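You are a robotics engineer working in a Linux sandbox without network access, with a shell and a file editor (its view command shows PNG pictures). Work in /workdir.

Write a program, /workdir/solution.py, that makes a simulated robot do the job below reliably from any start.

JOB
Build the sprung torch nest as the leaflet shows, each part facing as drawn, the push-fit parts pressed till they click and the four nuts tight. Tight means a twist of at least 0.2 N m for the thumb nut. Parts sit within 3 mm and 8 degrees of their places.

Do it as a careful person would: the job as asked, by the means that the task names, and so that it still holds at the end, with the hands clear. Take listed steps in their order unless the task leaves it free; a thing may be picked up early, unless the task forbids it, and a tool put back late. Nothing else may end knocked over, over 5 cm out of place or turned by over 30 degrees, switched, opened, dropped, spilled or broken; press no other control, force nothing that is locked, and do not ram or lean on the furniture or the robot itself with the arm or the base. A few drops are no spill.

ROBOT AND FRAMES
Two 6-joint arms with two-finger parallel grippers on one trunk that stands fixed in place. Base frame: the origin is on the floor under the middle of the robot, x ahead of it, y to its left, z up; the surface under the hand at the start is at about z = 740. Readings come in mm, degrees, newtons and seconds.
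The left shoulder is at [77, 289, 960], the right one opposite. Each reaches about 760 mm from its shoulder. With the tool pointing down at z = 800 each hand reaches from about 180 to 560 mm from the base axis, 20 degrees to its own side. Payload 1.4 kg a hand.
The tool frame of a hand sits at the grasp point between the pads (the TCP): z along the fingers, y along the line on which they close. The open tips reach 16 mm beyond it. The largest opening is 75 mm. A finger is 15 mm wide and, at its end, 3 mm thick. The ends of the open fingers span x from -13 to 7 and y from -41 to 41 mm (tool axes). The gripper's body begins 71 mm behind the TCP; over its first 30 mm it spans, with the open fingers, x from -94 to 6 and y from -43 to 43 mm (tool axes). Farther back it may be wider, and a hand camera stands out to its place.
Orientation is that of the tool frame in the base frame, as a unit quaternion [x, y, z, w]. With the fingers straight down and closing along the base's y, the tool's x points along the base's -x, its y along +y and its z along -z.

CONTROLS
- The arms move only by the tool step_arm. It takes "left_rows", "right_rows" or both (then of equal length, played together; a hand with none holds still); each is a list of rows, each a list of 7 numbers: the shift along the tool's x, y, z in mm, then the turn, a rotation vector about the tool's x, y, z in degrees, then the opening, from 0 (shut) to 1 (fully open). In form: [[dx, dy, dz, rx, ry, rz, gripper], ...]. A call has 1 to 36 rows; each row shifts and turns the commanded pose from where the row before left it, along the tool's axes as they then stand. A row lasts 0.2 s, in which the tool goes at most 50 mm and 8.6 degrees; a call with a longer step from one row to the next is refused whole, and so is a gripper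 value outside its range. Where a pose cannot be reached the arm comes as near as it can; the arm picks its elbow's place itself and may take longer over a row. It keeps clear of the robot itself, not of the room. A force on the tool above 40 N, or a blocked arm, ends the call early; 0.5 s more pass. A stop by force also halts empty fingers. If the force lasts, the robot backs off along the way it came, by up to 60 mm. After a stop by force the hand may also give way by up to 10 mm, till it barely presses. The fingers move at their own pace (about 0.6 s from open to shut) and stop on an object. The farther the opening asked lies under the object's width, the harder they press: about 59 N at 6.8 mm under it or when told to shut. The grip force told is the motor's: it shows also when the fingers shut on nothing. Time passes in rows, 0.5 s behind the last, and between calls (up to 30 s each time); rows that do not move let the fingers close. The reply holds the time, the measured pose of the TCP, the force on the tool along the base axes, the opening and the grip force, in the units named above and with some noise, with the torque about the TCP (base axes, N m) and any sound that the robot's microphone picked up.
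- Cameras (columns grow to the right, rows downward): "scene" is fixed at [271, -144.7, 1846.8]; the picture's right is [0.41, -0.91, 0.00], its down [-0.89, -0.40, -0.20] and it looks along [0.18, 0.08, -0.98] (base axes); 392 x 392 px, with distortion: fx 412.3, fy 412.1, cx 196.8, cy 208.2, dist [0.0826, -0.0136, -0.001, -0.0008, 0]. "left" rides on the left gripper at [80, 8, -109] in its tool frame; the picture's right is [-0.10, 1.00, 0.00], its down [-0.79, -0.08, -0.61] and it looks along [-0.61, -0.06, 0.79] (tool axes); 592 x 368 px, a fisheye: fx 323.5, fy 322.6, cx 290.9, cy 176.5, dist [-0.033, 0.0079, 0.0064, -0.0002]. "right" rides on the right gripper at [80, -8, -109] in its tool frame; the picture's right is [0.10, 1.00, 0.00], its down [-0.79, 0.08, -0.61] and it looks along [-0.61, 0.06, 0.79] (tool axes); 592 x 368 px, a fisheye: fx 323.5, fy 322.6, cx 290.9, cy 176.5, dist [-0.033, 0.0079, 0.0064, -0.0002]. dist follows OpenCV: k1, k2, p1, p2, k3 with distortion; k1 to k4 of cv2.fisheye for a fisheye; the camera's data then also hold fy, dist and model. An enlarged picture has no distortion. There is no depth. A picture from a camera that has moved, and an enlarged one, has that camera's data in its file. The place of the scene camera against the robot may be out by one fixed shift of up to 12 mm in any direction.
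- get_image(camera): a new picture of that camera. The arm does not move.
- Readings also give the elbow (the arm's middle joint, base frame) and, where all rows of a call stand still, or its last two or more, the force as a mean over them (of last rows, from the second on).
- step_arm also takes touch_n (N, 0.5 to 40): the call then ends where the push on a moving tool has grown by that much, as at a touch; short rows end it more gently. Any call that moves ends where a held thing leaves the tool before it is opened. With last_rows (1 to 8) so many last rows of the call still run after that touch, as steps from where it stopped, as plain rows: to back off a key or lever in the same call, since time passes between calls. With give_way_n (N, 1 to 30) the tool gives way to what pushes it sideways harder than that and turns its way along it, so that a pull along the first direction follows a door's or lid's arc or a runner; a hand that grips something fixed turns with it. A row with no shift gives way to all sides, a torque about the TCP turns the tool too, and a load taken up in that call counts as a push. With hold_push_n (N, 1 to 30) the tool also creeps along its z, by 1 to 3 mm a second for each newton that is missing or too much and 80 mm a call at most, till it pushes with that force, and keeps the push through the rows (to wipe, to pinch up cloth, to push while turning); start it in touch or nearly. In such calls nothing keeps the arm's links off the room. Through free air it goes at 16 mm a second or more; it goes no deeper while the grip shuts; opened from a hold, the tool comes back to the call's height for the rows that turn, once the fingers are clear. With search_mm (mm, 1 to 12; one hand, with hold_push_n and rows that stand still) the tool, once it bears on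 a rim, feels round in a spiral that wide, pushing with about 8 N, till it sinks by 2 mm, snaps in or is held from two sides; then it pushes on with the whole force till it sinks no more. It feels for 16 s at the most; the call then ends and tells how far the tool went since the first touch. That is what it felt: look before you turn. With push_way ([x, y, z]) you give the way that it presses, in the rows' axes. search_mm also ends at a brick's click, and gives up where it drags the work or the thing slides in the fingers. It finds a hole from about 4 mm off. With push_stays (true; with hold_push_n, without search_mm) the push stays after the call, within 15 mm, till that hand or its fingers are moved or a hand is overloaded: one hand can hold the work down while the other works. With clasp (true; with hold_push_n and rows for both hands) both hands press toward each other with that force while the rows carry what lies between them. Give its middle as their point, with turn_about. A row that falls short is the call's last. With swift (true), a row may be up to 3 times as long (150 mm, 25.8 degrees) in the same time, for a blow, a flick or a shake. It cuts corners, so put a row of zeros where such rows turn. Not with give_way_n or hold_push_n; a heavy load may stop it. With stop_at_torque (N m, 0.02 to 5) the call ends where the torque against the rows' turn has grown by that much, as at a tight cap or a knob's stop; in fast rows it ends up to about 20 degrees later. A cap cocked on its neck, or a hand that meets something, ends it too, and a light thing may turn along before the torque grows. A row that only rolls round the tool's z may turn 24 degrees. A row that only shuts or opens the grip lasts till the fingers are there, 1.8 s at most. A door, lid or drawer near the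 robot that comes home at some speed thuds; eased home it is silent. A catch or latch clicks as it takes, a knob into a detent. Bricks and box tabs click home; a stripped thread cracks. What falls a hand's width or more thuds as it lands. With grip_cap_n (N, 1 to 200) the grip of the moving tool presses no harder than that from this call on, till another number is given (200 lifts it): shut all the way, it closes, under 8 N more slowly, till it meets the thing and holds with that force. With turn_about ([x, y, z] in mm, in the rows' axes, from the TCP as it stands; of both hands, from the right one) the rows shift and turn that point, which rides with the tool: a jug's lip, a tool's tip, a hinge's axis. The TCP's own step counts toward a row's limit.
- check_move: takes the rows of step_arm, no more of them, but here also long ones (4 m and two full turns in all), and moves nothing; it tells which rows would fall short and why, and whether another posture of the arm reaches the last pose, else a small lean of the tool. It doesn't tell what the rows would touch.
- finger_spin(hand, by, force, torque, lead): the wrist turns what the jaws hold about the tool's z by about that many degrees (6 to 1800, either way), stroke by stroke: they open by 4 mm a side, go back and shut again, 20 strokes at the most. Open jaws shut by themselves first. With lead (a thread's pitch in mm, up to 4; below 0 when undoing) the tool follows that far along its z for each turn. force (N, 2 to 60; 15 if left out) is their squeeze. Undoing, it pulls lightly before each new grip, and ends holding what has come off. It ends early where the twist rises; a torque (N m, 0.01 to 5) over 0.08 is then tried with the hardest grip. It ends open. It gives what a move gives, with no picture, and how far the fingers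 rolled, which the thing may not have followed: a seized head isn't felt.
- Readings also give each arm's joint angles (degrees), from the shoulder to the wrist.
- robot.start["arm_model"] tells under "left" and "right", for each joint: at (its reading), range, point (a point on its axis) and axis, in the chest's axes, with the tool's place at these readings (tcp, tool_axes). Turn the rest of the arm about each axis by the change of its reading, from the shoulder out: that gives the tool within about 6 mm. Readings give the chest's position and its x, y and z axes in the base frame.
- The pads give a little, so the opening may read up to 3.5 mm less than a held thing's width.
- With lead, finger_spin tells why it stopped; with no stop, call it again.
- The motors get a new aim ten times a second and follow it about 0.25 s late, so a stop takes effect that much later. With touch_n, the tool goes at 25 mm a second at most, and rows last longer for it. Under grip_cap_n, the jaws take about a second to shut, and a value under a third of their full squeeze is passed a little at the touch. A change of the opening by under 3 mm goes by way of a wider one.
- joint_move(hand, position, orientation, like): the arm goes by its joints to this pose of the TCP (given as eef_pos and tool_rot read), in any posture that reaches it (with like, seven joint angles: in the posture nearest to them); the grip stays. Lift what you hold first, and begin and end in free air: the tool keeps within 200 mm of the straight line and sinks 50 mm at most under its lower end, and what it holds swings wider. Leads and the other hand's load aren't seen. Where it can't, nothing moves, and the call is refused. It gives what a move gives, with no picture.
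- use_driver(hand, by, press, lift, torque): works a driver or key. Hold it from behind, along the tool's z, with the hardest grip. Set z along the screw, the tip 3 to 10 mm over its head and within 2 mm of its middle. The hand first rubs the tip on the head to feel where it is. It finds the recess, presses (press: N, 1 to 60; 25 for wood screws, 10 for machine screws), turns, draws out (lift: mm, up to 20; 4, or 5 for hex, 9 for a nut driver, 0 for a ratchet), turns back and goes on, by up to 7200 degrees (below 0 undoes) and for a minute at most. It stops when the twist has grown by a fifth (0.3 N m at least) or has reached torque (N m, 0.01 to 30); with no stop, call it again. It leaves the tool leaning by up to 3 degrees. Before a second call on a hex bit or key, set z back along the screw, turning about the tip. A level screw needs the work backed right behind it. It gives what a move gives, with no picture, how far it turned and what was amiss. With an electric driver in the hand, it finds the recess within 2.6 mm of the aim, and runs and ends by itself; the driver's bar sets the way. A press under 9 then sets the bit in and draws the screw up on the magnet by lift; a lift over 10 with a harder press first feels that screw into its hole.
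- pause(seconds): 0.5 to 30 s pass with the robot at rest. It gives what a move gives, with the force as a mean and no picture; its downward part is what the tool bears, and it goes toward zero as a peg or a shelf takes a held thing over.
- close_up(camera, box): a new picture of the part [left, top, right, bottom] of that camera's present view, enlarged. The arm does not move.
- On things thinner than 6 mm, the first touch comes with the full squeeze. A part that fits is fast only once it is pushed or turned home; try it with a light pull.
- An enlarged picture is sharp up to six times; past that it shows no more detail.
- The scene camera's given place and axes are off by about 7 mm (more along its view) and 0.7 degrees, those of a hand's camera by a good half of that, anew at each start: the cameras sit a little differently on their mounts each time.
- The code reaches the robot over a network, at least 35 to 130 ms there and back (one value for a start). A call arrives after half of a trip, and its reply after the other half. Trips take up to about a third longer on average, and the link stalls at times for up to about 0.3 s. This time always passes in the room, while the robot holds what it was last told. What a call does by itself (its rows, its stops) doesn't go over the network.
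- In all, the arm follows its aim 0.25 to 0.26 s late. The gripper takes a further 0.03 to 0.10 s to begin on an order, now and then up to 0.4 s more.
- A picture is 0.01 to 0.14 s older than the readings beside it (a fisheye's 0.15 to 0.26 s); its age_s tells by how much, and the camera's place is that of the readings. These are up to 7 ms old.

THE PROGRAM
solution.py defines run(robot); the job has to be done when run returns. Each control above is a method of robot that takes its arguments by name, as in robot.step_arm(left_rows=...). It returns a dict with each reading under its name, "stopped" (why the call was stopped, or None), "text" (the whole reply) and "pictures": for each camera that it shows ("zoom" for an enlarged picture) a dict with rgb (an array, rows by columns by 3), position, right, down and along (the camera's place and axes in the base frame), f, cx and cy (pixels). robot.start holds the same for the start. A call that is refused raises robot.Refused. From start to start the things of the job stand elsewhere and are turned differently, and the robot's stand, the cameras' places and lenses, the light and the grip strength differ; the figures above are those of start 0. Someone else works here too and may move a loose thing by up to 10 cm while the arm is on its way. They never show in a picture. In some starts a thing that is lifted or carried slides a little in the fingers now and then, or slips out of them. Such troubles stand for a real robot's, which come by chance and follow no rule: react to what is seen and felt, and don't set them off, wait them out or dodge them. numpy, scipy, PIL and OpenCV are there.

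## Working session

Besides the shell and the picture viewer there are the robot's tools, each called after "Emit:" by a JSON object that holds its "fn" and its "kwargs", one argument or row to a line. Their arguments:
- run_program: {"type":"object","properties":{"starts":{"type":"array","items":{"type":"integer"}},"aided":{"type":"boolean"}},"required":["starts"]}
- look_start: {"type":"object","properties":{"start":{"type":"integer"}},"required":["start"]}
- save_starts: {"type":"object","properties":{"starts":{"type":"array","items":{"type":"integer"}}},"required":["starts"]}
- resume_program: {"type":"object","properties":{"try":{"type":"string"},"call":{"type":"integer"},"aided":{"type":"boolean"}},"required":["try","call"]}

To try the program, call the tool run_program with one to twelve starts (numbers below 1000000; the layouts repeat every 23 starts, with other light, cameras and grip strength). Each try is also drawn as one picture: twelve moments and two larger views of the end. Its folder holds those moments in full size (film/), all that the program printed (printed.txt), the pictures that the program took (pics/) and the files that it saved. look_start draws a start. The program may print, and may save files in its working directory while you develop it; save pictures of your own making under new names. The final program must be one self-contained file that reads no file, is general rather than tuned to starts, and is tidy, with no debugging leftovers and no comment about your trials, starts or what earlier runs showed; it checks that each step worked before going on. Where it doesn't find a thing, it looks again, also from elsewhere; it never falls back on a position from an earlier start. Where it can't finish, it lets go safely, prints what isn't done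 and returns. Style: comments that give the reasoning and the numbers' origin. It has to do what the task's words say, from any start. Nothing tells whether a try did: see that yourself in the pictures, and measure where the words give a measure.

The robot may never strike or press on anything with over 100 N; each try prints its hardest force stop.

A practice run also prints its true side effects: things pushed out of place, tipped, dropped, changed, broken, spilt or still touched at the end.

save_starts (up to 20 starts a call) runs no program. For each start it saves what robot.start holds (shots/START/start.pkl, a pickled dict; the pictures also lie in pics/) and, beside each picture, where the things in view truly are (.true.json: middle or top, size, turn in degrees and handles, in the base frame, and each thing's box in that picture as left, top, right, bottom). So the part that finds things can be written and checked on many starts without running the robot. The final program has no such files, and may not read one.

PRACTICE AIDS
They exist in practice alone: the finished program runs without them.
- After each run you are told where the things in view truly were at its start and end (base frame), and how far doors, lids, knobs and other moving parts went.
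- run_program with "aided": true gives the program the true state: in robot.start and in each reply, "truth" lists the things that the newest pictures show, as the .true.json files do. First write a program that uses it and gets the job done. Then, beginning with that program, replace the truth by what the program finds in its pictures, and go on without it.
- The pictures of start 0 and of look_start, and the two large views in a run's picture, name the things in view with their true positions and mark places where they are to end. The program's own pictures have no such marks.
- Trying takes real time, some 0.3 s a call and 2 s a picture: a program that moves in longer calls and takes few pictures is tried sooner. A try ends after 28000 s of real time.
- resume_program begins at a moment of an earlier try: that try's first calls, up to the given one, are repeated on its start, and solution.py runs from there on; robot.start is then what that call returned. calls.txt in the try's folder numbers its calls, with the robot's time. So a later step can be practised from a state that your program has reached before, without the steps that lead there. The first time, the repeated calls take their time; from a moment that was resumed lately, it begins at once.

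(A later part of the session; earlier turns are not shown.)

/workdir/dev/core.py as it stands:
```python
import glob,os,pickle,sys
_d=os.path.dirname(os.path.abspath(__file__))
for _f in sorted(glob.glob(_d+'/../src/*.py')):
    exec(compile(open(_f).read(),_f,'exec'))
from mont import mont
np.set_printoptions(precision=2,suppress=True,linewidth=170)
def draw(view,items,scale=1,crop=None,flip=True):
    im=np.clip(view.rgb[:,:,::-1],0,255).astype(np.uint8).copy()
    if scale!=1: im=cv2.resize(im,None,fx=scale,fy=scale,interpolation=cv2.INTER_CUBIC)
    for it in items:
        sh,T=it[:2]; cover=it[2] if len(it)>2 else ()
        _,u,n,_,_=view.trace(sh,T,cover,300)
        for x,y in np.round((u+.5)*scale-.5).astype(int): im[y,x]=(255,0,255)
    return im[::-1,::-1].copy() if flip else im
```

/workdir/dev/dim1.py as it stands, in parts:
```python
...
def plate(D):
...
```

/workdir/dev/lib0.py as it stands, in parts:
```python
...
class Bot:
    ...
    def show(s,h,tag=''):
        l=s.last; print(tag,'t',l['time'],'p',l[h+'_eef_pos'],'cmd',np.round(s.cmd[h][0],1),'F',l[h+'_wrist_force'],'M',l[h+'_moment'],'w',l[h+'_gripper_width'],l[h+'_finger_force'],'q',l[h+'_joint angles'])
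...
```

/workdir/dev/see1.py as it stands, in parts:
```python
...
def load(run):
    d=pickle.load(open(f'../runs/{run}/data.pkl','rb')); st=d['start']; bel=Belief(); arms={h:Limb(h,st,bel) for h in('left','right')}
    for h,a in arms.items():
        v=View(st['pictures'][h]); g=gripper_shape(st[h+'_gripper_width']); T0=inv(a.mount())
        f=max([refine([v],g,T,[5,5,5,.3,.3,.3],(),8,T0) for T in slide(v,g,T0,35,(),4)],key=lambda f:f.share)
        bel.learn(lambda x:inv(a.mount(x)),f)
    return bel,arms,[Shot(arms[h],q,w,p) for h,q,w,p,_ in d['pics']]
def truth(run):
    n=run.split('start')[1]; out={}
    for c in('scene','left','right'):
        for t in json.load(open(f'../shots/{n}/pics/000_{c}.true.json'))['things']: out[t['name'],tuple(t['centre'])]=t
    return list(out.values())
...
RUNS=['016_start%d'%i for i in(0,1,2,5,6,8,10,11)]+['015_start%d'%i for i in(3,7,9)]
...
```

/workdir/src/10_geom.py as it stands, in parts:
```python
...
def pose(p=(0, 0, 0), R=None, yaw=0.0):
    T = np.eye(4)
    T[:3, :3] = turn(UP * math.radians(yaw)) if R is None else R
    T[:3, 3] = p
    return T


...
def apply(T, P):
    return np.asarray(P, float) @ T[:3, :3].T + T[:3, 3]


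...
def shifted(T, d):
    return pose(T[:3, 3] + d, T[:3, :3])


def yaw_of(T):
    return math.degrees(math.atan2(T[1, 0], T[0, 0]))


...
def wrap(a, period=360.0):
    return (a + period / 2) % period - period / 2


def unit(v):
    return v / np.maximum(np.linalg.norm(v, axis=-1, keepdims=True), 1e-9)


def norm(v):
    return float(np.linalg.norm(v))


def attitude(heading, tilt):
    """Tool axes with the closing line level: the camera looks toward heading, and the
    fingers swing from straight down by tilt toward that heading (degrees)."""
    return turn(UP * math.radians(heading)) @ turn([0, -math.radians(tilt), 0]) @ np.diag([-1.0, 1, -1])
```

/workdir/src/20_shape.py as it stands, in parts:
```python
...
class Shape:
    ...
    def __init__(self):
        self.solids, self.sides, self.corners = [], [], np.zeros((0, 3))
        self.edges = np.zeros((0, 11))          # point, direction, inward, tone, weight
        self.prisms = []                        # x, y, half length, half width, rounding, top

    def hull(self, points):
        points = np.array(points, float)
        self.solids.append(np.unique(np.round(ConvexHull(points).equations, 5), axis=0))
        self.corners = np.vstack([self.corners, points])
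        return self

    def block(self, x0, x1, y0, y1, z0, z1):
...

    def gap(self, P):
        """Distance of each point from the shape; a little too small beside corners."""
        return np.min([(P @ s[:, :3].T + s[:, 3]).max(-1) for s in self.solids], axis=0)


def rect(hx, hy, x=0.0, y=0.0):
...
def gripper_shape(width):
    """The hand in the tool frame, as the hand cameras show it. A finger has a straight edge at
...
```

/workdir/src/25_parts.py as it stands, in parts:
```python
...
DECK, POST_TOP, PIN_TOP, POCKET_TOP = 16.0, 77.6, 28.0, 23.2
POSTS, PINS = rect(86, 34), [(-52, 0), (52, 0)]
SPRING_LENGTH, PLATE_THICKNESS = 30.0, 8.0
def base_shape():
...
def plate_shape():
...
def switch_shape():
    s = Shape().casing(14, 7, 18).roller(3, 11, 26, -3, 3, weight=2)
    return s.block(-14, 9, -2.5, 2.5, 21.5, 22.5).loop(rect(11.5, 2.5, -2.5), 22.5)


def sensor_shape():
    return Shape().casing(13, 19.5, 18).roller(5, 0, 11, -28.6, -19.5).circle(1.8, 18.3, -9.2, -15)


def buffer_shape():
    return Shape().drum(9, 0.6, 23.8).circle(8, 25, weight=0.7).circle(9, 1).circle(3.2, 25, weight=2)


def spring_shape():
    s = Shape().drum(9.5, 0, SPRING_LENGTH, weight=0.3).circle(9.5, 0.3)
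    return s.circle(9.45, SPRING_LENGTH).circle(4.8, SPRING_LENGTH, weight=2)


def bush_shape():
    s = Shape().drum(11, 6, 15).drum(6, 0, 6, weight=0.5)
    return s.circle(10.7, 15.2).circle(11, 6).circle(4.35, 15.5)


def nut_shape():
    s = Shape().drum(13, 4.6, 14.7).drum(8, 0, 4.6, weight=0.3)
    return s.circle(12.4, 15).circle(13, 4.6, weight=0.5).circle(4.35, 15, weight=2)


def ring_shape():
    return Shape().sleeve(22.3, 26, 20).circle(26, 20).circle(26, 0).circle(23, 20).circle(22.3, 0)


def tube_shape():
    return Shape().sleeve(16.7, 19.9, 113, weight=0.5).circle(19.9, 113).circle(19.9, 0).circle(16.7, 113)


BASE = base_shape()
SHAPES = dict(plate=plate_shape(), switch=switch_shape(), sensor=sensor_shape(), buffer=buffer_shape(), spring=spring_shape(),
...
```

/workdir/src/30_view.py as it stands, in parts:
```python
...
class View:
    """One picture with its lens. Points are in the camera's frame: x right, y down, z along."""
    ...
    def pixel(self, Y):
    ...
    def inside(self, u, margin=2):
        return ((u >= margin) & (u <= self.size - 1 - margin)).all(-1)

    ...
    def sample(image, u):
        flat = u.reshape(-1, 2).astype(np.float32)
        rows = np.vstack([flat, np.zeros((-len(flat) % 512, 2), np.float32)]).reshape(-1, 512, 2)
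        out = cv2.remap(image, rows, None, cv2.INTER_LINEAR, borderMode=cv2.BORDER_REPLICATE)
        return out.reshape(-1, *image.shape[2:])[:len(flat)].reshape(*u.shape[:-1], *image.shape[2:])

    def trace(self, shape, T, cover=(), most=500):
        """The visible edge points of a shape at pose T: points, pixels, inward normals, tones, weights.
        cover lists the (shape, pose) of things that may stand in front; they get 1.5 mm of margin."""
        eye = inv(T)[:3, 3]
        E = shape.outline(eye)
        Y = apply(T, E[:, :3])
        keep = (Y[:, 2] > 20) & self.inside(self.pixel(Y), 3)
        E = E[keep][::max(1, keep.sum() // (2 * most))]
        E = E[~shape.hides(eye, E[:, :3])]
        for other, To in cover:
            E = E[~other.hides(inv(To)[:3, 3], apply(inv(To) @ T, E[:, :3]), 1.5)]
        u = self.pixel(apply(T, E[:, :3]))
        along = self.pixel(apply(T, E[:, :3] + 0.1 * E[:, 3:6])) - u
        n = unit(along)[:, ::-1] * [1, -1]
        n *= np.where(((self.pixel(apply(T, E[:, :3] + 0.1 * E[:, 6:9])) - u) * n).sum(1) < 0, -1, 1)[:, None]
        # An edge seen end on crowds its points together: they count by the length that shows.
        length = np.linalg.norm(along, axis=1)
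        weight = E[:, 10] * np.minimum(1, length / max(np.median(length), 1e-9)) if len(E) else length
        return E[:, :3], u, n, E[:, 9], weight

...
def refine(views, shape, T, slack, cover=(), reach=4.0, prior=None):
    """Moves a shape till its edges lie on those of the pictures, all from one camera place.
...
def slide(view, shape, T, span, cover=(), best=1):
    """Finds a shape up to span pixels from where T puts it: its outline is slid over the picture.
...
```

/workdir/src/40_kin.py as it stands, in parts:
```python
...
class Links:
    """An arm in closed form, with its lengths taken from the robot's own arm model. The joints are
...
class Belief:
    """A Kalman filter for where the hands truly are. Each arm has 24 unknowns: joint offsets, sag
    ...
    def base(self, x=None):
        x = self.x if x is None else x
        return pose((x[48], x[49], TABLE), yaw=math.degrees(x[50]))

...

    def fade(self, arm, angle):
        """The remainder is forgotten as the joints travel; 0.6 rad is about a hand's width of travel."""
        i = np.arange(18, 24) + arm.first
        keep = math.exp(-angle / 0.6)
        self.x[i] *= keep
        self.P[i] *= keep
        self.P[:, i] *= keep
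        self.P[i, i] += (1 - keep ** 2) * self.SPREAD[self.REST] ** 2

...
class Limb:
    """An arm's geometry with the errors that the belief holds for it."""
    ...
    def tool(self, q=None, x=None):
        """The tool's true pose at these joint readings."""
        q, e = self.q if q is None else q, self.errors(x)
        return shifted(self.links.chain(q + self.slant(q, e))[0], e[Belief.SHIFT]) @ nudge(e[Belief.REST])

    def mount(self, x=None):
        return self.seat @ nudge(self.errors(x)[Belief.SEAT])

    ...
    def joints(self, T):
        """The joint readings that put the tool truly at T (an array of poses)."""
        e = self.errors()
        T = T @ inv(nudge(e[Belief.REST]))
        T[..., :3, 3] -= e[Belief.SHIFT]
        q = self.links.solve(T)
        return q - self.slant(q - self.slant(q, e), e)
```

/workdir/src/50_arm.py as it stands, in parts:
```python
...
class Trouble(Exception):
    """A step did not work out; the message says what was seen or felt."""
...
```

View /workdir/v/a.png

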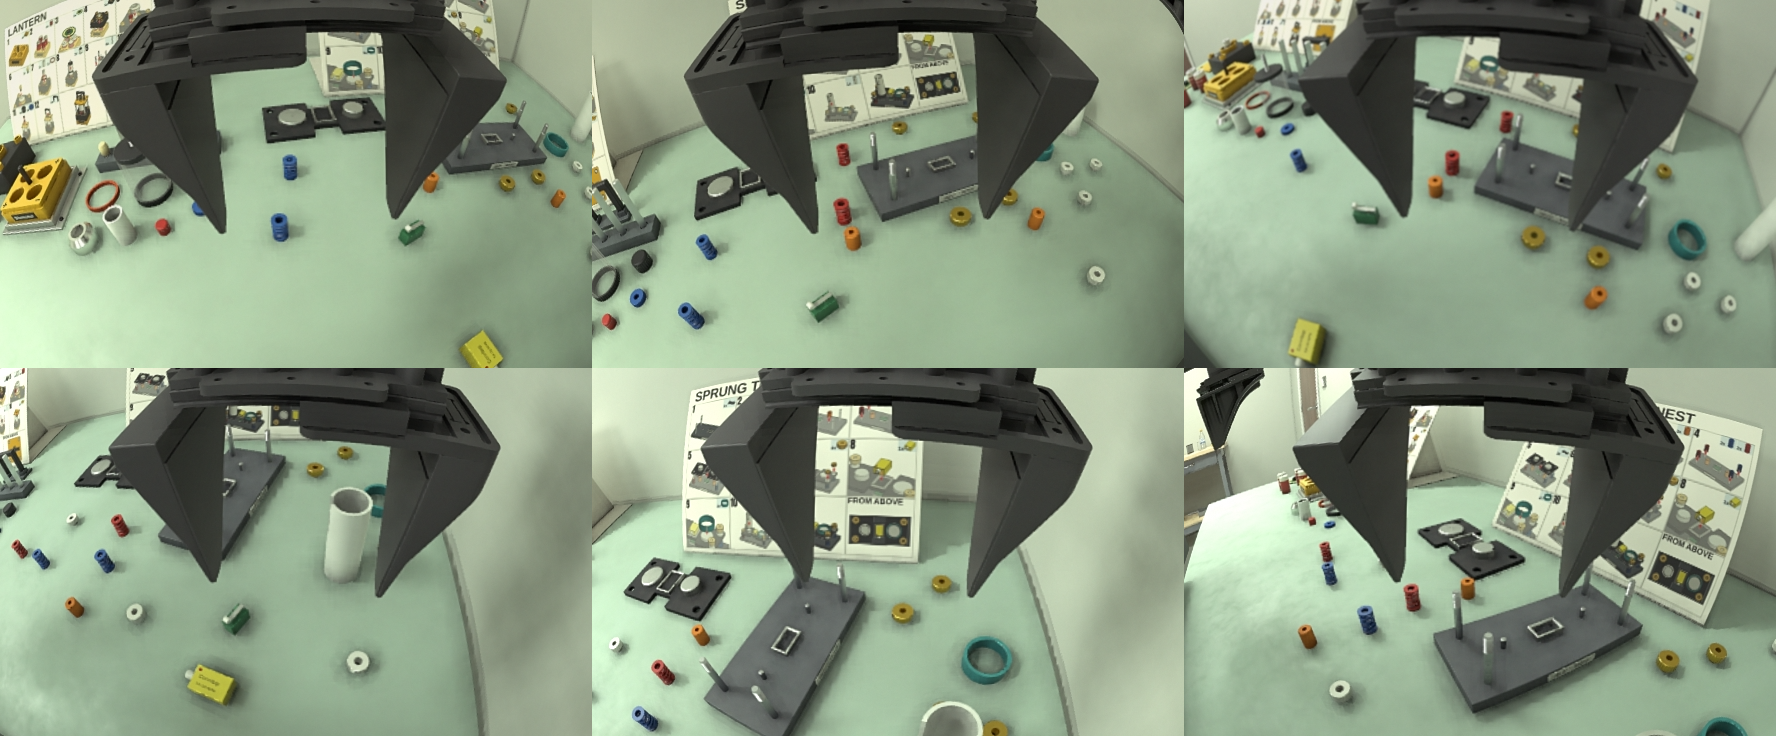

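```bash
cd /workdir; python3 - <<'E'
p='src/20_shape.py'; s=open(p).read()
s=s.replace('''        self.solids, self.sides, self.corners = [], [], np.zeros((0, 3))
''','''        self.solids, self.skins, self.sides = [], [], []    # planes and surface points of each solid; flanks
''')
s=s.replace('''        self.corners = np.vstack([self.corners, points])
        return self
''','''        if len(points) <= 8:                    # a fisheye bends long edges, so corners alone won't do
            points = np.vstack([np.linspace(a, b, 7) for a, b in itertools.combinations(points, 2)])
        self.skins.append(points)
        return self
''')
s=s.replace('''
    def gap(self, P):
        """Distance of each point from the shape; a little too small beside corners."""
        return np.min([(P @ s[:, :3].T + s[:, 3]).max(-1) for s in self.solids], axis=0)
''','')
s+='''

def hand_points(width):
    """Points on the hand's outside in the tool frame, to keep it off things."""
    P = []
    for z in np.r_[16:-12:-4, -12:-65:-6.5]:
        back = np.interp(z, (-64, -48, -12, 16), (-92, -60, -29.5, -6.5))
        thick = np.interp(z, (-64, -48, -12, 16), (24, 22.2, 7.3, 2.5))
        P += [(x, s * (width / 2 + t), z) for x in np.linspace(7, back, 3 + int(-back / 12)) for s in (-1, 1) for t in (0, thick)]
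    across = np.linspace(-1, 1, 13) * max(46, width / 2 + 24)
    P += [(x, y, -58) for x in np.linspace(-94, 7, 9) for y in across]
    P += [(x, y, z) for x in (-94, 7) for y in across for z in (-72, -86, -100)]
    P += [(x, y, -109) for x in range(10, 70, 8) for y in (-14, 0, 14)]                 # the camera's bracket
    P += [(80 + x, y, z - 109) for x in (-12, 0, 12) for y in (-20, -7, 7, 20) for z in (-18, -4, 8)]
    P += [(50 * math.cos(a) - 44, 50 * math.sin(a), z) for a in np.arange(12) * math.pi / 6 for z in range(-120, -290, -32)]
    return np.array(P, np.float32)
'''
open(p,'w').write(s)

p='src/25_parts.py'; s=open(p).read()
s=s[:s.index('BASE = base_shape()')]
s+='''TILTS = np.array([-10, 0, 10, 18, 25, 30, 35, 40, 45, 50, 55, 60, 70, 80])
HEADINGS = np.arange(0, 360, 10)
PINCH = np.array([2.0, 0, 13])          # this point of the tool lies on a held part's axis


def grasp(low, heading, tilt):
    """The tool's pose in a part's frame, with the lowest corner of a fingertip at the height low."""
    R = attitude(heading, tilt)
    drop = -((np.array([[7, 0, 16], [-6.5, 0, 16]]) - PINCH) @ R.T)[:, 2].min()
    return pose(UP * (low + drop) - R @ PINCH, R)


class Kind:
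    """A sort of part.
    hue: its colour's direction from the bench's in degrees (see likeness), None for white.
    spots, level: where the leaflet puts it, on the base or on the plate.
    depth: how far above that level it first meets its post or socket.
    width: between the pads; one number for a round part, else one for each heading that will do.
    low: how far the fingertips stay above its underside, to clear the socket's rim.
    faced: whether the leaflet says which way it faces."""

    def __init__(self, name, shape, hue, spots, level, depth, width, low, faced=False, clicks=False, on_plate=False):
        self.name, self.shape, self.hue, self.depth, self.low = name, shape, hue, depth, low
        self.faced, self.clicks, self.on_plate = faced, clicks, on_plate
        self.seats = [pose((x, y, level)) for x, y in spots]
        self.widths = np.array([width.get(h, np.nan) if isinstance(width, dict) else width for h in HEADINGS], float)
        self.grasps = np.array([[grasp(low, h, t) for h in HEADINGS] for t in TILTS])
        skin = np.vstack(shape.skins)
        self.radius, self.height = np.hypot(skin[:, 0], skin[:, 1]).max(), skin[:, 2].max()


BASE = base_shape()
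MIDDLE, RESTING = [(0, 0)], DECK + SPRING_LENGTH
SWITCH = Kind("limit switch", switch_shape(), -155, MIDDLE, DECK, POCKET_TOP - DECK,
              {0: 14, 90: 28, 180: 14, 270: 28}, 10, faced=True, clicks=True)
BUFFER = Kind("stop buffer", buffer_shape(), -50, PINS, DECK, PIN_TOP - DECK, 18, 8, clicks=True)
RED = Kind("red spring", spring_shape(), 0, [p for p in POSTS if p[0] < 0], DECK, POST_TOP - DECK, 19, 10)
BLUE = Kind("blue spring", spring_shape(), 115, [p for p in POSTS if p[0] > 0], DECK, POST_TOP - DECK, 19, 10)
PLATE = Kind("plate", plate_shape(), None, MIDDLE, RESTING, POST_TOP - RESTING, {90: 33.4, 270: 33.4}, 8.3, faced=True)
BUSH = Kind("guide bush", bush_shape(), None, POSTS, RESTING + 2, POST_TOP - RESTING - 2, 22, 8.5, clicks=True)
NUT = Kind("thumb nut", nut_shape(), -73, POSTS, POST_TOP - 2, 2, 26, 4.5)
SENSOR = Kind("sensor", sensor_shape(), -83, MIDDLE, PLATE_THICKNESS, 6, {90: 26, 270: 26}, 9,
              faced=True, clicks=True, on_plate=True)
RING = Kind("ring", ring_shape(), 174, [(52, 0)], PLATE_THICKNESS, 8.5, 52, 8, clicks=True, on_plate=True)
TUBE = Kind("tube", tube_shape(), None, [(-52, 0)], PLATE_THICKNESS, 13, 39.8, 80, faced=True, clicks=True, on_plate=True)
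LEAFLET = [SWITCH, BUFFER, RED, BLUE, PLATE, BUSH, NUT, SENSOR, RING, TUBE]      # the order of its steps
'''
open(p,'w').write(s)

p='src/30_view.py'; s=open(p).read()
s=s.replace('''    def trace(self, shape''','''    def silhouette(self, shape, T, grow=0):
        """The pixels that a shape at pose T covers, made wider by grow pixels."""
        mask = np.zeros(self.rgb.shape[:2], np.uint8)
        for skin in shape.skins:
            Y = apply(T, skin)
            Y = Y[unit(Y)[:, 2] > 0.05]
            if len(Y) > 2:
                cv2.fillConvexPoly(mask, cv2.convexHull(np.round(self.pixel(Y)).astype(np.int32)), 1)
        return cv2.dilate(mask, np.ones((2 * grow + 1,) * 2, np.uint8)) > 0

    def trace(self, shape''')
open(p,'w').write(s)

p='src/40_kin.py'; s=open(p).read()
s=s.replace('''    def fade(self''','''    def loosen(self, mm, degrees):
        """The base may have been pushed by about so much."""
        self.P[48:, 48:] += np.diag([mm, mm, math.radians(degrees)]) ** 2

    def fade(self''')
open(p,'w').write(s)
E
cat > src/60_world.py <<'E'
# ---------------------------------------------------------------- the bench, and plans to move things on it

class Thing:
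    """A part. Its pose T is in the frame of its host: None for the room, else the base or the plate."""

    def __init__(self, kind, T):
        self.kind, self.T, self.host = kind, T, None
        self.looked_at = False          # till then its place is rough and its facing unknown


class Leg:
    """One carry: the arm, its pose in the part's frame, the opening that the part takes up,
    and the part's pose at the end, in its host's frame if the carry is the last."""

    def __init__(self, arm, grasp, width, end, last):
        self.arm, self.grasp, self.width, self.end, self.last = arm, grasp, width, end, last


def parking(side):
    """High beside the shoulder, where a resting hand is out of the other's way."""
    return pose((300, 270 if side == "left" else -270, 990), attitude(0, 8))


def excess(x, scale):
    return (np.maximum(x, 0) / scale) ** 2


class Bench:
    PLAY_OPEN, PLAY_RELEASE = 6.0, 3.5      # mm between a pad and the part, before a grasp and after it
    HOVER = 22.0                            # mm above a grasp from where the part is looked at

    def __init__(self, arms, belief):
        self.arms, self.belief = arms, belief
        self.things, self.strangers = [], []
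        self.fence = None

    def frame(self, host):
        return np.eye(4) if host is None else self.belief.base() if host == "base" else self.where(host)

    def where(self, thing):
        return self.frame(thing.host) @ thing.T

    def loose(self, kind):
        return [t for t in self.things if t.kind is kind and t.host is None]

    def standing(self, skip=None):
        """Shape and pose of everything on the bench."""
        return [(BASE, self.belief.base())] + [(t.kind.shape, self.where(t)) for t in self.things + self.strangers if t is not skip]

    def fence_in(self):
        """Walls and other people's things lie outside the outline of the kit and the shoulders."""
        P = [arm.links.foot[:2] for arm in self.arms]
        for shape, T in [(BASE, self.belief.base())] + [(t.kind.shape, self.where(t)) for t in self.things]:
            P += list(apply(T, np.vstack(shape.skins)[::5])[:, :2])
        self.fence = ConvexHull(np.array(P)).equations.astype(np.float32)

    def beyond(self, P):
        return (P[..., :2] @ self.fence[:, :2].T + self.fence[:, 2]).max(-1)

    def gaps(self, P, skip=None, far=30.0):
        """Each point's distance from the bench and from what stands on it, up to far. Things count as
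        solid down to the bench, so the way straight up from a free place is free too."""
        flat = P.reshape(-1, 3)
        gap = np.minimum(flat[:, 2] - TABLE, far)
        for shape, T in self.standing(skip):
            prisms = np.array(shape.prisms)
            extent = (np.hypot(np.abs(prisms[:, 0]) + prisms[:, 2], np.abs(prisms[:, 1]) + prisms[:, 3]) + prisms[:, 4]).max() + far
            near = np.flatnonzero(flat[:, 2] < T[2, 3] + prisms[:, 5].max() + far)
            near = near[(np.abs(flat[near, :2] - T[:2, 3]) < extent).all(1)]
            X, Y, Z = apply(inv(T), flat[near]).T
            for x, y, hx, hy, r, top in prisms:
                aside = np.hypot(np.maximum(np.abs(X - x) - hx, 0), np.maximum(np.abs(Y - y) - hy, 0)) - r
                gap[near] = np.minimum(gap[near], np.hypot(np.maximum(aside, 0), np.maximum(Z - top, 0)))
        return gap.reshape(P.shape[:-1])

    def strain(self, arm, poses):
        """A cost for each tool pose from the arm's posture alone; infinite where it can't be taken."""
        q = arm.joints(poses)
        room, angles = Links.room(q), np.degrees(q)
        # A straight elbow places poorly, and the calibration holds best with the wrist near its middle.
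        cost = 1.5 * excess(12 - room, 12) + 3 * excess(50 - angles[..., 2], 40)
        cost += excess(np.abs(angles[..., 4]), 70) + excess(np.abs(angles[..., 5]), 150)
        other = parking("right" if arm.side == "left" else "left")[:2, 3]
        for point in ((0, 0, 0, 1), (80, 0, -109, 1), (-44, 0, -240, 1)):      # TCP, camera, wrist
            p = poses @ np.array(point)
            room = np.minimum(room, np.minimum(p[..., 0] - 185, np.linalg.norm(p[..., :2] - other, axis=-1) - 170))
        return np.where(room > 0, cost, np.inf)

    def crowding(self, poses, opening, skip):
        """A cost for each of a list of tool poses from how near the hand comes to things."""
        points = hand_points(opening)
        P = points @ poses[:, :3, :3].transpose(0, 2, 1).astype(np.float32) + poses[:, None, :3, 3].astype(np.float32)
        # The fingertips are placed to a millimetre or two, the rest of the hand is known less well.
        need = np.minimum(10, 0.06 * np.linalg.norm(points - PINCH, axis=1))
        spare = (self.gaps(P, skip, 18) - need).min(1)
        cost = 2 * excess(7 - spare, 7) + excess(self.beyond(P[:, ::7]).max(1) - 15, 12)
        return np.where(spare > -0.5, cost, np.inf)

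    def options(self, kind, T, rise, play=None, skip=None, wanted=True):
        """The cost of every grasp [arm, tilt, heading] of a part at T, from which the hand also has to
        rise by so much. With play, the hand's room among the things counts too."""
        poses = T @ kind.grasps
        high = poses.copy()
        high[..., 2, 3] += rise
        cost = np.array([np.maximum(self.strain(arm, poses), self.strain(arm, high)) for arm in self.arms])
        cost = np.where(wanted, cost + excess(TILTS - 25, 30)[:, None] + excess(10 - TILTS, 20)[:, None], np.inf)
        for width in np.unique(kind.widths[np.isfinite(kind.widths)]) if play else ():
            pick = np.isfinite(cost).any(0) & (kind.widths == width)
            if pick.any():
                cost[:, pick] += self.crowding(poses[pick], width + 2 * play, skip)
        return cost

    def plan(self, thing, seat, host, spin_cost=None):
        """The next carry that brings a loose thing to its seat: straight there if one grasp suits both
        ends well, else to a free spot where it can be taken anew, turned or by the other arm."""
        kind, free = thing.kind, not (thing.kind.faced and thing.looked_at)
        allowed = np.isfinite(kind.widths)
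        take = self.options(kind, thing.T, self.HOVER, self.PLAY_OPEN, thing, allowed)
        give = self.options(kind, self.frame(host) @ seat, kind.depth + 15, self.PLAY_RELEASE, thing, allowed)
        if spin_cost is not None:
            give = give + spin_cost
        direct = take + (give.min(2, keepdims=True) if free else give)
        a, t, h = np.unravel_index(direct.argmin(), direct.shape)
        twist = HEADINGS[give[a, t].argmin()] - HEADINGS[h] if free else 0
        best = Leg(self.arms[a], kind.grasps[t, h], kind.widths[h], seat @ pose(yaw=twist), True)
        detour = 3.0                    # a second grasp costs time and is one more chance of a slip
        if direct.min() > take.min() + give.min() + detour:
            cost, leg = self.stage(thing, take, give, free)
            if cost + detour < direct.min():
                return leg
        if not np.isfinite(direct.min()):
            raise Trouble(f"no hand can bring the {kind.name} to its place")
        return best

    def stage(self, thing, take, give, free):
        """The best carry to a free spot, with the cost of both carries."""
        kind, turns = thing.kind, range(len(HEADINGS))
        ends = [c.min(2, keepdims=True) + 0 * HEADINGS if free else c for c in (take, give)]

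        def both_legs(there, k):
            there = np.roll(there, -k, 2)
            return (ends[0] + there).min() + (ends[1] + there).min()

        grid = np.array([(x, y, TABLE) for x in range(300, 580, 25) for y in range(-350, 351, 25)], float)
        room = self.gaps(grid + UP * 300 * 0 + UP * 0.0, thing, 80) if False else self.elbow_room(grid, thing)
        spots = []
        for p, r in zip(grid, room):
            if r > min(kind.radius, 55) + 12:
                there = self.options(kind, pose(p), self.HOVER)
                near = excess(kind.radius + 60 - r, 40) + norm(p - thing.T[:3, 3]) / 1000
                spots += [(both_legs(there, k) + near, near, p, k) for k in ([0] if free else turns)]
        best, tried = (np.inf, None), 0
        for rough, near, p, k in sorted(spots, key=lambda s: s[0]):
            if rough >= best[0] or tried >= 25 and best[1] or tried >= 150:
                break
            T = pose(p, yaw=HEADINGS[k])
            if self.elbow_room(apply(T, kind.shape.edges[::12, :3]), thing).min() < 12:
                continue
            tried += 1
            there = self.options(kind, T, self.HOVER, self.PLAY_OPEN, thing, np.isfinite(ends).any(0))
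            if both_legs(there, 0) + near < best[0]:
                a, t, h = np.unravel_index((ends[0] + there).argmin(), there.shape)
                first = take[a, t].argmin() if free else h
                end = T @ pose(yaw=HEADINGS[h] - HEADINGS[first])
                best = both_legs(there, 0) + near, Leg(self.arms[a], kind.grasps[t, first], kind.widths[first], end, False)
        return best

    def elbow_room(self, P, skip):
        """How far each point lies, seen from above, from the other things and inside the fence."""
        room = -self.beyond(P) + 15
        for shape, T in self.standing(skip):
            X, Y, _ = apply(inv(T), P).T
            for x, y, hx, hy, r, _ in shape.prisms:
                room = np.minimum(room, np.hypot(np.maximum(np.abs(X - x) - hx, 0), np.maximum(np.abs(Y - y) - hy, 0)) - r)
        return room

    def route(self, arm, goal, opening, held=None, grip=None):
        """Joints, one set a row, that take the hand up, across at the lowest clear height and down to goal."""
        points = hand_points(opening)
        if held:
            r, steps = held.kind.radius, np.linspace(-1, 1, 3 + int(held.kind.radius / 5))
            disc = [(r * x, r * y, z) for x in steps for y in steps for z in (0, held.kind.height) if math.hypot(x, y) <= 1]
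            points = np.vstack([points, apply(grip, disc)])
        start, last = arm.tool(), arm.joints(goal[None])[0]
        if Links.room(last) < -2:
            raise Trouble(f"a pose is out of the {arm.side} arm's reach")
        for z in np.arange(min(start[2, 3], goal[2, 3]), TABLE + 330, 15):
            tops = [shifted(T, UP * max(0, z - T[2, 3])) for T in (start, goal)]
            a, b = np.clip(arm.joints(np.array(tops)), Links.LOW, Links.HIGH)
            way = max(norm(tops[1][:3, 3] - tops[0][:3, 3]), 330 * np.abs(b - a).max())
            poses = np.array([arm.tool(q) for q in np.linspace(a, b, 2 + int(way / 12))])
            # The arm cuts corners and sags on the way: it needs up to 20 mm more room between the ends.
            ends = np.minimum(np.arange(len(poses)), np.arange(len(poses))[::-1])
            if self.fence is None or (self.gaps(np.array([apply(T, points) for T in poses]), held).min(1) >= np.minimum(20, 4 + 5 * ends)).all():
                break
        up = np.clip(arm.line(tops[0], 18), Links.LOW - 0.05, Links.HIGH + 0.05) if tops[0][2, 3] > start[2, 3] + 1 else np.zeros((0, 6))
        down = np.clip(arm.line(goal, 18, tops[1]), Links.LOW - 0.05, Links.HIGH + 0.05) if tops[1][2, 3] > goal[2, 3] + 1 else last[None]
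        s = np.linspace(0, 1, 3 + int(way / 32))[1:, None]
        return np.vstack([up, a + (b - a) * (s + s * s * (3 - 2 * s)) / 2, down])
E
sed -i 's/room = self.gaps(grid + UP \* 300 \* 0 + UP \* 0.0, thing, 80) if False else self.elbow_room(grid, thing)/room = self.elbow_room(grid, thing)/' src/60_world.py
cat > src/70_see.py <<'E'
# ---------------------------------------------------------------- finding things

def likeness(hues, hue):
    """How well colours match a part's, 0 to 1. A colour is given against the bench's as the
    logarithms of red over green, of blue over green, and of green."""
    red, blue, bright = np.moveaxis(hues, -1, 0)
    if hue is None:                     # white: 0.06 redder than the mint bench, and no darker
        return np.clip((red - 0.02) / 0.025, 0, 1) * np.clip((bright + 0.25) / 0.2, 0, 1) * (red < 0.2) * (blue > -0.08)
    off = np.abs(wrap(np.degrees(np.arctan2(blue, red)) - hue))
    band = 7 if -90 < hue < -60 else 14         # brass and yellow lie only 10 degrees apart
    return np.clip((np.hypot(red, blue) - 0.12) / 0.15, 0, 1) * np.clip(2 - 2 * off / band, 0, 1)


def log_colours(view):
    L = np.log(view.rgb + 8)
    return np.dstack([L[..., 0] - L[..., 1], L[..., 2] - L[..., 1], L[..., 1]])


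class Shot:
    """A hand camera's whole picture, with the posture in which it was taken."""

    def __init__(self, arm, pic):
        self.arm, self.q, self.view = arm, arm.q.copy(), View(pic)
        self.fingers = gripper_shape(arm.width), inv(arm.mount())
        self.hidden = self.view.silhouette(*self.fingers, 5)

    def camera(self, x=None):
        return self.arm.tool(self.q, x) @ self.arm.mount(x)

    def read(self, P, image):
        """An image's values where these points of the room show, and which of them do show."""
        Y = apply(inv(self.camera()), P)
        u = self.view.pixel(Y)
        shown = self.view.inside(u) & (Y[..., 2] > 20) & (View.sample(self.hidden.astype(np.uint8), u) == 0)
        return View.sample(image, u), shown

    def shows(self, shape, T):
        """The share of a thing's edges that lie in the picture and not behind the hand."""
        return self.read(apply(T, shape.edges[::20, :3]), self.view.rgb)[1].mean()

    def hues(self):
        """Colours against the bench's, which fills most of the space in front of the robot.
        Brightness is taken against the bench nearby, as lamps and shadows vary it."""
        hues = log_colours(self.view)
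        values, shown = self.read(plane(300, 700, -300, 300, 12, 0), hues)
        hues -= np.median(values[shown], 0)
        bare = ((np.hypot(hues[..., 0], hues[..., 1]) < 0.05) & (hues[..., 2] > -0.5)).astype(np.float32)
        hues[..., 2] -= cv2.GaussianBlur(hues[..., 2] * bare, (0, 0), 15) / (cv2.GaussianBlur(bare, (0, 0), 15) + 0.01)
        return hues

    def search(self, shape, T, span, cover=(), scales=(1,), best=2):
        """The best fit of a large thing that may be far from T."""
        fits, cover = [], [self.fingers] + [(s, inv(self.camera()) @ W) for s, W in cover]
        for scale in scales:
            start = inv(self.camera()) @ T
            start[:3, 3] *= scale
            fits += [refine([self.view], shape, S, [30, 30, 30, 6, 6, 6], cover, 8) for S in slide(self.view, shape, start, span, cover, best)]
        return max(fits, key=lambda f: f.share)


def plane(x0, x1, y0, y1, step, height):
    X, Y = np.meshgrid(np.arange(x0, x1, step), np.arange(y0, y1, step), indexing="ij")
    return np.stack([X, Y, np.full(X.shape, TABLE + height)], -1)


class Map:
    """The bench from above as a set of pictures shows it, as far as the arms reach."""
    CELL = 4.0
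    AREA = (200, 840, -540, 440, CELL)

    def __init__(self, shots):
        self.shots, self.grid = shots, plane(*self.AREA, 0)
        self.hues, self.layers = [s.hues() for s in shots], {}

    def hide(self, shape, T):
        """What lies behind a large thing is unknown, not absent."""
        for shot in self.shots:
            shot.hidden |= shot.view.silhouette(shape, inv(shot.camera()) @ T, 2)
        self.layers = {}

    def layer(self, height, measure):
        """The mean of a measure of colour over the pictures that show each cell; near ones count more."""
        if height not in self.layers:
            P = self.grid + UP * height
            reads = [s.read(P, hues) for s, hues in zip(self.shots, self.hues)]
            self.layers[height] = [(values, shown * 300 ** 2 / ((P - s.camera()[:3, 3]) ** 2).sum(-1))
                                   for s, (values, shown) in zip(self.shots, reads)]
        seen = self.layers[height]
        return (sum(measure(values) * w for values, w in seen) / (sum(w for _, w in seen) + 0.15)).astype(np.float32)

    def mean_over(self, layer, inside):
        """The layer's mean over the region inside(x, y) round each cell."""
        k = np.arange(-38, 39) * self.CELL
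        region = inside(*np.meshgrid(k, k, indexing="ij")).astype(np.float32)
        return cv2.filter2D(layer, -1, region / region.sum(), borderType=cv2.BORDER_CONSTANT)

    @staticmethod
    def peaks(score, apart, most):
        tops = np.argwhere(score >= cv2.dilate(score, np.ones((apart, apart))))
        return sorted(map(tuple, tops), key=lambda k: -score[k])[:most]

    def slabs(self, most):
        """Likely poses of the base and the plate: dark oblongs with bright bench round them."""
        dark = self.layer(8, lambda hues: np.clip(-(hues[..., 2] + 0.35) / 0.15, -1, 1))
        yaws, scores = np.arange(0, 180, 6), []
        for yaw in np.radians(yaws):
            def out(x, y):
                return np.maximum(np.abs(x * math.cos(yaw) + y * math.sin(yaw)) - 105, np.abs(y * math.cos(yaw) - x * math.sin(yaw)) - 50)
            scores.append(self.mean_over(dark, lambda x, y: out(x, y) < 0) - self.mean_over(dark, lambda x, y: np.abs(out(x, y) - 24) < 12))
        scores = np.array(scores)
        return [pose(self.grid[k], yaw=yaws[scores[(slice(None), *k)].argmax()]) for k in self.peaks(scores.max(0), 19, most)]

    def candidates(self, kind):
        """Likely places of a small part, best first, each with how well its outline matches there."""
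        r = min(kind.radius, np.nanmin(kind.widths) / 2 + 2)
        inner = r - 7 if kind is RING else 0
        heights = [z for z in (6, 12, 22, 55, 95) if kind.low - 85 < z < kind.height - 2 * (kind is SWITCH) * 3]
        layers = [self.layer(z, lambda hues: likeness(hues, kind.hue)) for z in heights[kind.hue is None:]]
        score = np.min([self.mean_over(m, lambda x, y: (np.hypot(x, y) >= inner) & (np.hypot(x, y) <= r)) for m in layers], 0)
        score -= self.mean_over(layers[0], lambda x, y: np.abs(np.hypot(x, y) - kind.radius - 16) < 6)
        places = [pose(self.grid[k]) for k in self.peaks(score, 9, len(kind.seats) + 4) if score[k] > 0.12]
        return sorted([(self.overlap(kind, T), T) for T in places], key=lambda c: -c[0])

    def overlap(self, kind, T):
        """Intersection over union of a part's outline and its colour, in the best three pictures."""
        scores = [0.25]
        for shot, hues in zip(self.shots, self.hues):
            mask = shot.view.silhouette(kind.shape, inv(shot.camera()) @ T)
            if mask.sum() < 60 or (mask & shot.hidden).sum() > 0.15 * mask.sum():
                continue
            x, y, w, h = cv2.boundingRect(mask.astype(np.uint8))
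            pad = 4 + min(w, h) // 3
            window = np.s_[max(0, y - pad):y + h + pad, max(0, x - pad):x + w + pad]
            colour = (likeness(hues[window], kind.hue) > 0.4).astype(np.float32)
            common = cv2.matchTemplate(colour, mask[y:y + h, x:x + w].astype(np.float32), cv2.TM_CCORR).max()
            scores.append(common / (mask.sum() + colour.sum() - common))
        return float(np.mean(sorted(scores)[-3:]))
E
cat > dev/see5.py <<'E'
from core import *
from see1 import truth,RUNS
import time
BELS=pickle.load(open('bels.pkl','rb'))
def ready(run):
    d=pickle.load(open(f'../runs/{run}/data.pkl','rb')); st=d['start']; bel=Belief(); arms={h:Limb(h,st,bel) for h in('left','right')}
    bel.x,bel.P=BELS[run]; shots=[]
    for h,q,w,p,_ in d['pics']: a=arms[h]; a.q=q; a.width=w; shots.append(Shot(a,p))
    tr=truth(run); t=[t for t in tr if t['name']=='nest base'][0]
    B=bel.base(); y=t['yaw']+wrap(yaw_of(B)-t['yaw'],180); M=pose(B[:3,3],yaw=y)@inv(pose([*t['centre'][:2],TABLE],yaw=t['yaw']))
    for t in tr: t['p']=apply(M,t['centre'])
    return bel,arms,shots,tr
if __name__=='__main__':
  for run in RUNS:
    bel,arms,shots,tr=ready(run); t0=time.time(); m=Map(shots); m.hide(BASE,bel.base()); print(run)
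    c=[]
    for T in m.slabs(2):
        s=max(shots,key=lambda s:s.shows(PLATE.shape,T)/norm(s.camera()[:3,3]-T[:3,3])**.5)
        for k in(0,180):
            f=s.search(PLATE.shape,T@pose(yaw=k),12,best=1); c.append((f.share,s.camera()@f.T))
    sh,W=max(c,key=lambda c:c[0]); t=[t for t in tr if t['name']=='nest plate'][0]
    line=' plate %s %s %.0f'%(np.array([x[0] for x in c]),W[:3,3]-[*t['p'][:2],740],wrap(yaw_of(W)-t['yaw']))
    m.hide(PLATE.shape,W)
    for kind in(TUBE,RING,SENSOR,SWITCH,BUFFER,RED,BLUE,NUT,BUSH):
        c=m.candidates(kind); n=kind.name.split()[-1]; tp=[t['p'][:2] for t in tr if n in t['name']]; line+=' %s:'%kind.name.split()[0][:4]
        for k,(v,T) in enumerate(c[:len(kind.seats)+1]):
            p=T[:3,3]; d=min([norm(p[:2]-q) for q in tp]+[999]); line+=('|' if k==len(kind.seats) else ' ')+'%.2f'%v+('(%.0f)'%d if d<20 else '(%.0f,%.0f)'%tuple(p[:2]))
        if kind in(TUBE,SENSOR,RING): m.hide(kind.shape,c[0][1])
    print(line,'%.1fs'%(time.time()-t0))
E
cd dev; python3 see5.py
```

```text
016_start0
 plate [0.46 0.49 0.2  0.19] [-3.11 -0.89  0.64] 180 tube: 0.73(428,-276)|0.46(736,-40) ring: 0.86(564,-348)|0.76(596,-368) sens: 0.69(280,-164) limi: 0.49(12) stop: 0.75(2) 0.72(6) red: 0.96(2) 0.94(7) blue: 0.83(5) 0.80(4)|0.61(480,400) thum: 0.67(624,-244) 0.65(3) 0.45(6) 0.40(9)|0.40(4) guid: 0.86(2) 0.86(4) 0.83(4) 0.51(5)|0.39(732,136) 4.5s
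016_start1
 plate [0.7  0.79 0.34 0.31] [-0.49 -1.    1.59] 0 tube: 0.41(752,-416)|0.38(260,420) ring: 0.86(660,-248)|0.81(692,-264) sens: 0.67(584,-392) limi: 0.34(7) stop: 0.79(3) 0.78(3) red: 0.95(3) 0.93(3)|0.53(448,404) blue: 0.89(4) 0.81(2)|0.58(480,352) thum: 0.63(6) 0.63(520,-300) 0.53(5) 0.46(3)|0.35(820,-268) guid: 0.88(3) 0.88(1) 0.81(2) 0.78(3)|0.44(736,-160) 3.1s
016_start2
 plate [0.68 0.75 0.25 0.22] [-1.98 -0.13  1.71] -0 tube: 0.50(720,-176)|0.39(776,-48) ring: 0.86(676,-248)|0.82(640,-240) sens: 0.36(724,-120) limi: 0.43(16) stop: 0.80(1) 0.79(3) red: 0.94(1) 0.94(4) blue: 0.89(2) 0.77(1)|0.61(524,392) thum: 0.65(4) 0.64(6) 0.59(328,-216) 0.46(6) guid: 0.83(1) 0.82(2) 0.80(3) 0.80(2)|0.37(772,-124) 2.9s
016_start5
 plate [0.79 0.73 0.38 0.35] [-3.67  0.15 -0.64] -1 tube: 0.50(380,-408)|0.37(740,-44) ring: 0.86(648,-192)|0.81(608,-188) sens: 0.64(644,-12) limi: 0.34(16) stop: 0.84(6) 0.79(4) red: 0.96(1) 0.95(3)|0.58(444,400) blue: 0.90(4) 0.90(3)|0.62(476,340) thum: 0.65(392,-112) 0.65(1) 0.56(4) 0.47(1)|0.34(800,-288) guid: 0.85(2) 0.84(1) 0.81(3) 0.80(3)|0.41(732,60) 3.1s
016_start6
 plate [0.7  0.79 0.37 0.24] [-3.41 -0.01  0.59] 0 tube: 0.56(484,-328)|0.44(736,-48) ring: 0.85(420,-184)|0.75(412,-144) sens: 0.67(692,-20) limi: 0.32(20) stop: 0.77(6) 0.76(5) red: 0.94(4) 0.92(2) blue: 0.89(2) 0.74(1)|0.57(476,400) thum: 0.71(520,-248) 0.68(5) 0.67(3) 0.49(2)|0.31(812,-216) guid: 0.89(1) 0.85(3) 0.85(0) 0.66(2)|0.39(732,128) 4.2s
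016_start8
 plate [0.81 0.75 0.24 0.3 ] [-2.19  1.02  2.09] -0 tube: 0.58(552,-404)|0.44(724,-44) ring: 0.84(532,-292)|0.78(496,-268) sens: 0.41(240,68) limi: 0.40(8) stop: 0.81(2) 0.80(1) red: 0.95(2) 0.94(1)|0.54(448,400) blue: 0.91(2) 0.82(1)|0.47(476,344) thum: 0.76(2) 0.75(2) 0.59(7) 0.53(676,-96)|0.33(796,-216) guid: 0.84(2) 0.82(3) 0.82(2) 0.78(4)|0.42(724,-8) 3.7s
016_start10
 plate [0.58 0.58 0.28 0.34] [-2.91 -1.2   1.01] -0 tube: 0.45(712,-12)|0.43(708,44) ring: 0.87(348,-360)|0.68(356,-396) sens: 0.76(592,-276) limi: 0.46(16) stop: 0.83(2) 0.76(4) red: 0.95(3) 0.93(2) blue: 0.91(2) 0.79(2)|0.54(476,396) thum: 0.79(4) 0.76(1) 0.75(3) 0.70(388,-276)|0.32(784,-172) guid: 0.85(0) 0.83(2) 0.81(1) 0.67(1)|0.42(652,-116) 4.2s
016_start11
 plate [0.6  0.67 0.43 0.35] [-2.15 -0.83  0.45] -0 tube: 0.50(656,-316)|0.45(820,148) ring: 0.85(472,-380) sens: 0.67(444,164) limi: 0.57(16) stop: 0.82(3) 0.80(3) red: 0.95(0) 0.95(1) blue: 0.80(1) 0.69(9)|0.57(480,396) thum: 0.72(4) 0.69(484,-252) 0.54(10) 0.51(3)|0.40(472,188) guid: 0.85(3) 0.79(5) 0.77(1) 0.76(2)|0.44(732,0) 4.0s
015_start3
 plate [0.77 0.67 0.   0.  ] [-0.96  0.07 -1.15] -1 tube: 0.36(680,-200)|0.35(388,-404) ring: 0.85(328,-196)|0.68(324,-152) sens: 0.80(428,-132) limi: 0.38(10) stop: 0.78(7) 0.56(5) red: 0.94(2) 0.94(3)|0.57(460,400) blue: 0.89(2) 0.88(3)|0.57(488,352) thum: 0.68(440,-196) 0.63(4) 0.59(2) 0.59(7)|0.19(812,108) guid: 0.87(2) 0.78(4) 0.51(3) 0.49(1)|0.36(732,132) 4.1s
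015_start7
 plate [0.55 0.7  0.36 0.31] [-0.67  0.38  0.28] 0 tube: 0.45(640,-460)|0.31(684,-180) ring: 0.84(628,-364)|0.75(588,-356) sens: 0.73(532,-336) limi: 0.56(13) stop: 0.79(4) 0.72(3) red: 0.96(3) 0.94(2)|0.58(460,356) blue: 0.87(1) 0.78(3)|0.57(488,304) thum: 0.62(2) 0.56(1) 0.46(332,-456) 0.39(7)|0.24(812,24) guid: 0.82(1) 0.80(1) 0.55(1) 0.51(1)|0.50(456,416) 3.8s
015_start9
 plate [0.74 0.79 0.41 0.44] [-0.13  0.14 -0.15] 0 tube: 0.63(580,-412)|0.33(776,-80) ring: 0.83(460,-212)|0.70(432,-180) sens: 0.68(520,152) limi: 0.53(12) stop: 0.87(3) 0.80(3) red: 0.95(2) 0.92(4)|0.55(492,404) blue: 0.92(1) 0.74(5)|0.55(520,352) thum: 0.66(384,-256) 0.59(4) 0.57(9) 0.43(12) guid: 0.84(4) 0.80(3) 0.77(1) 0.42(776,-144)|0.36(776,108) 2.9s
```

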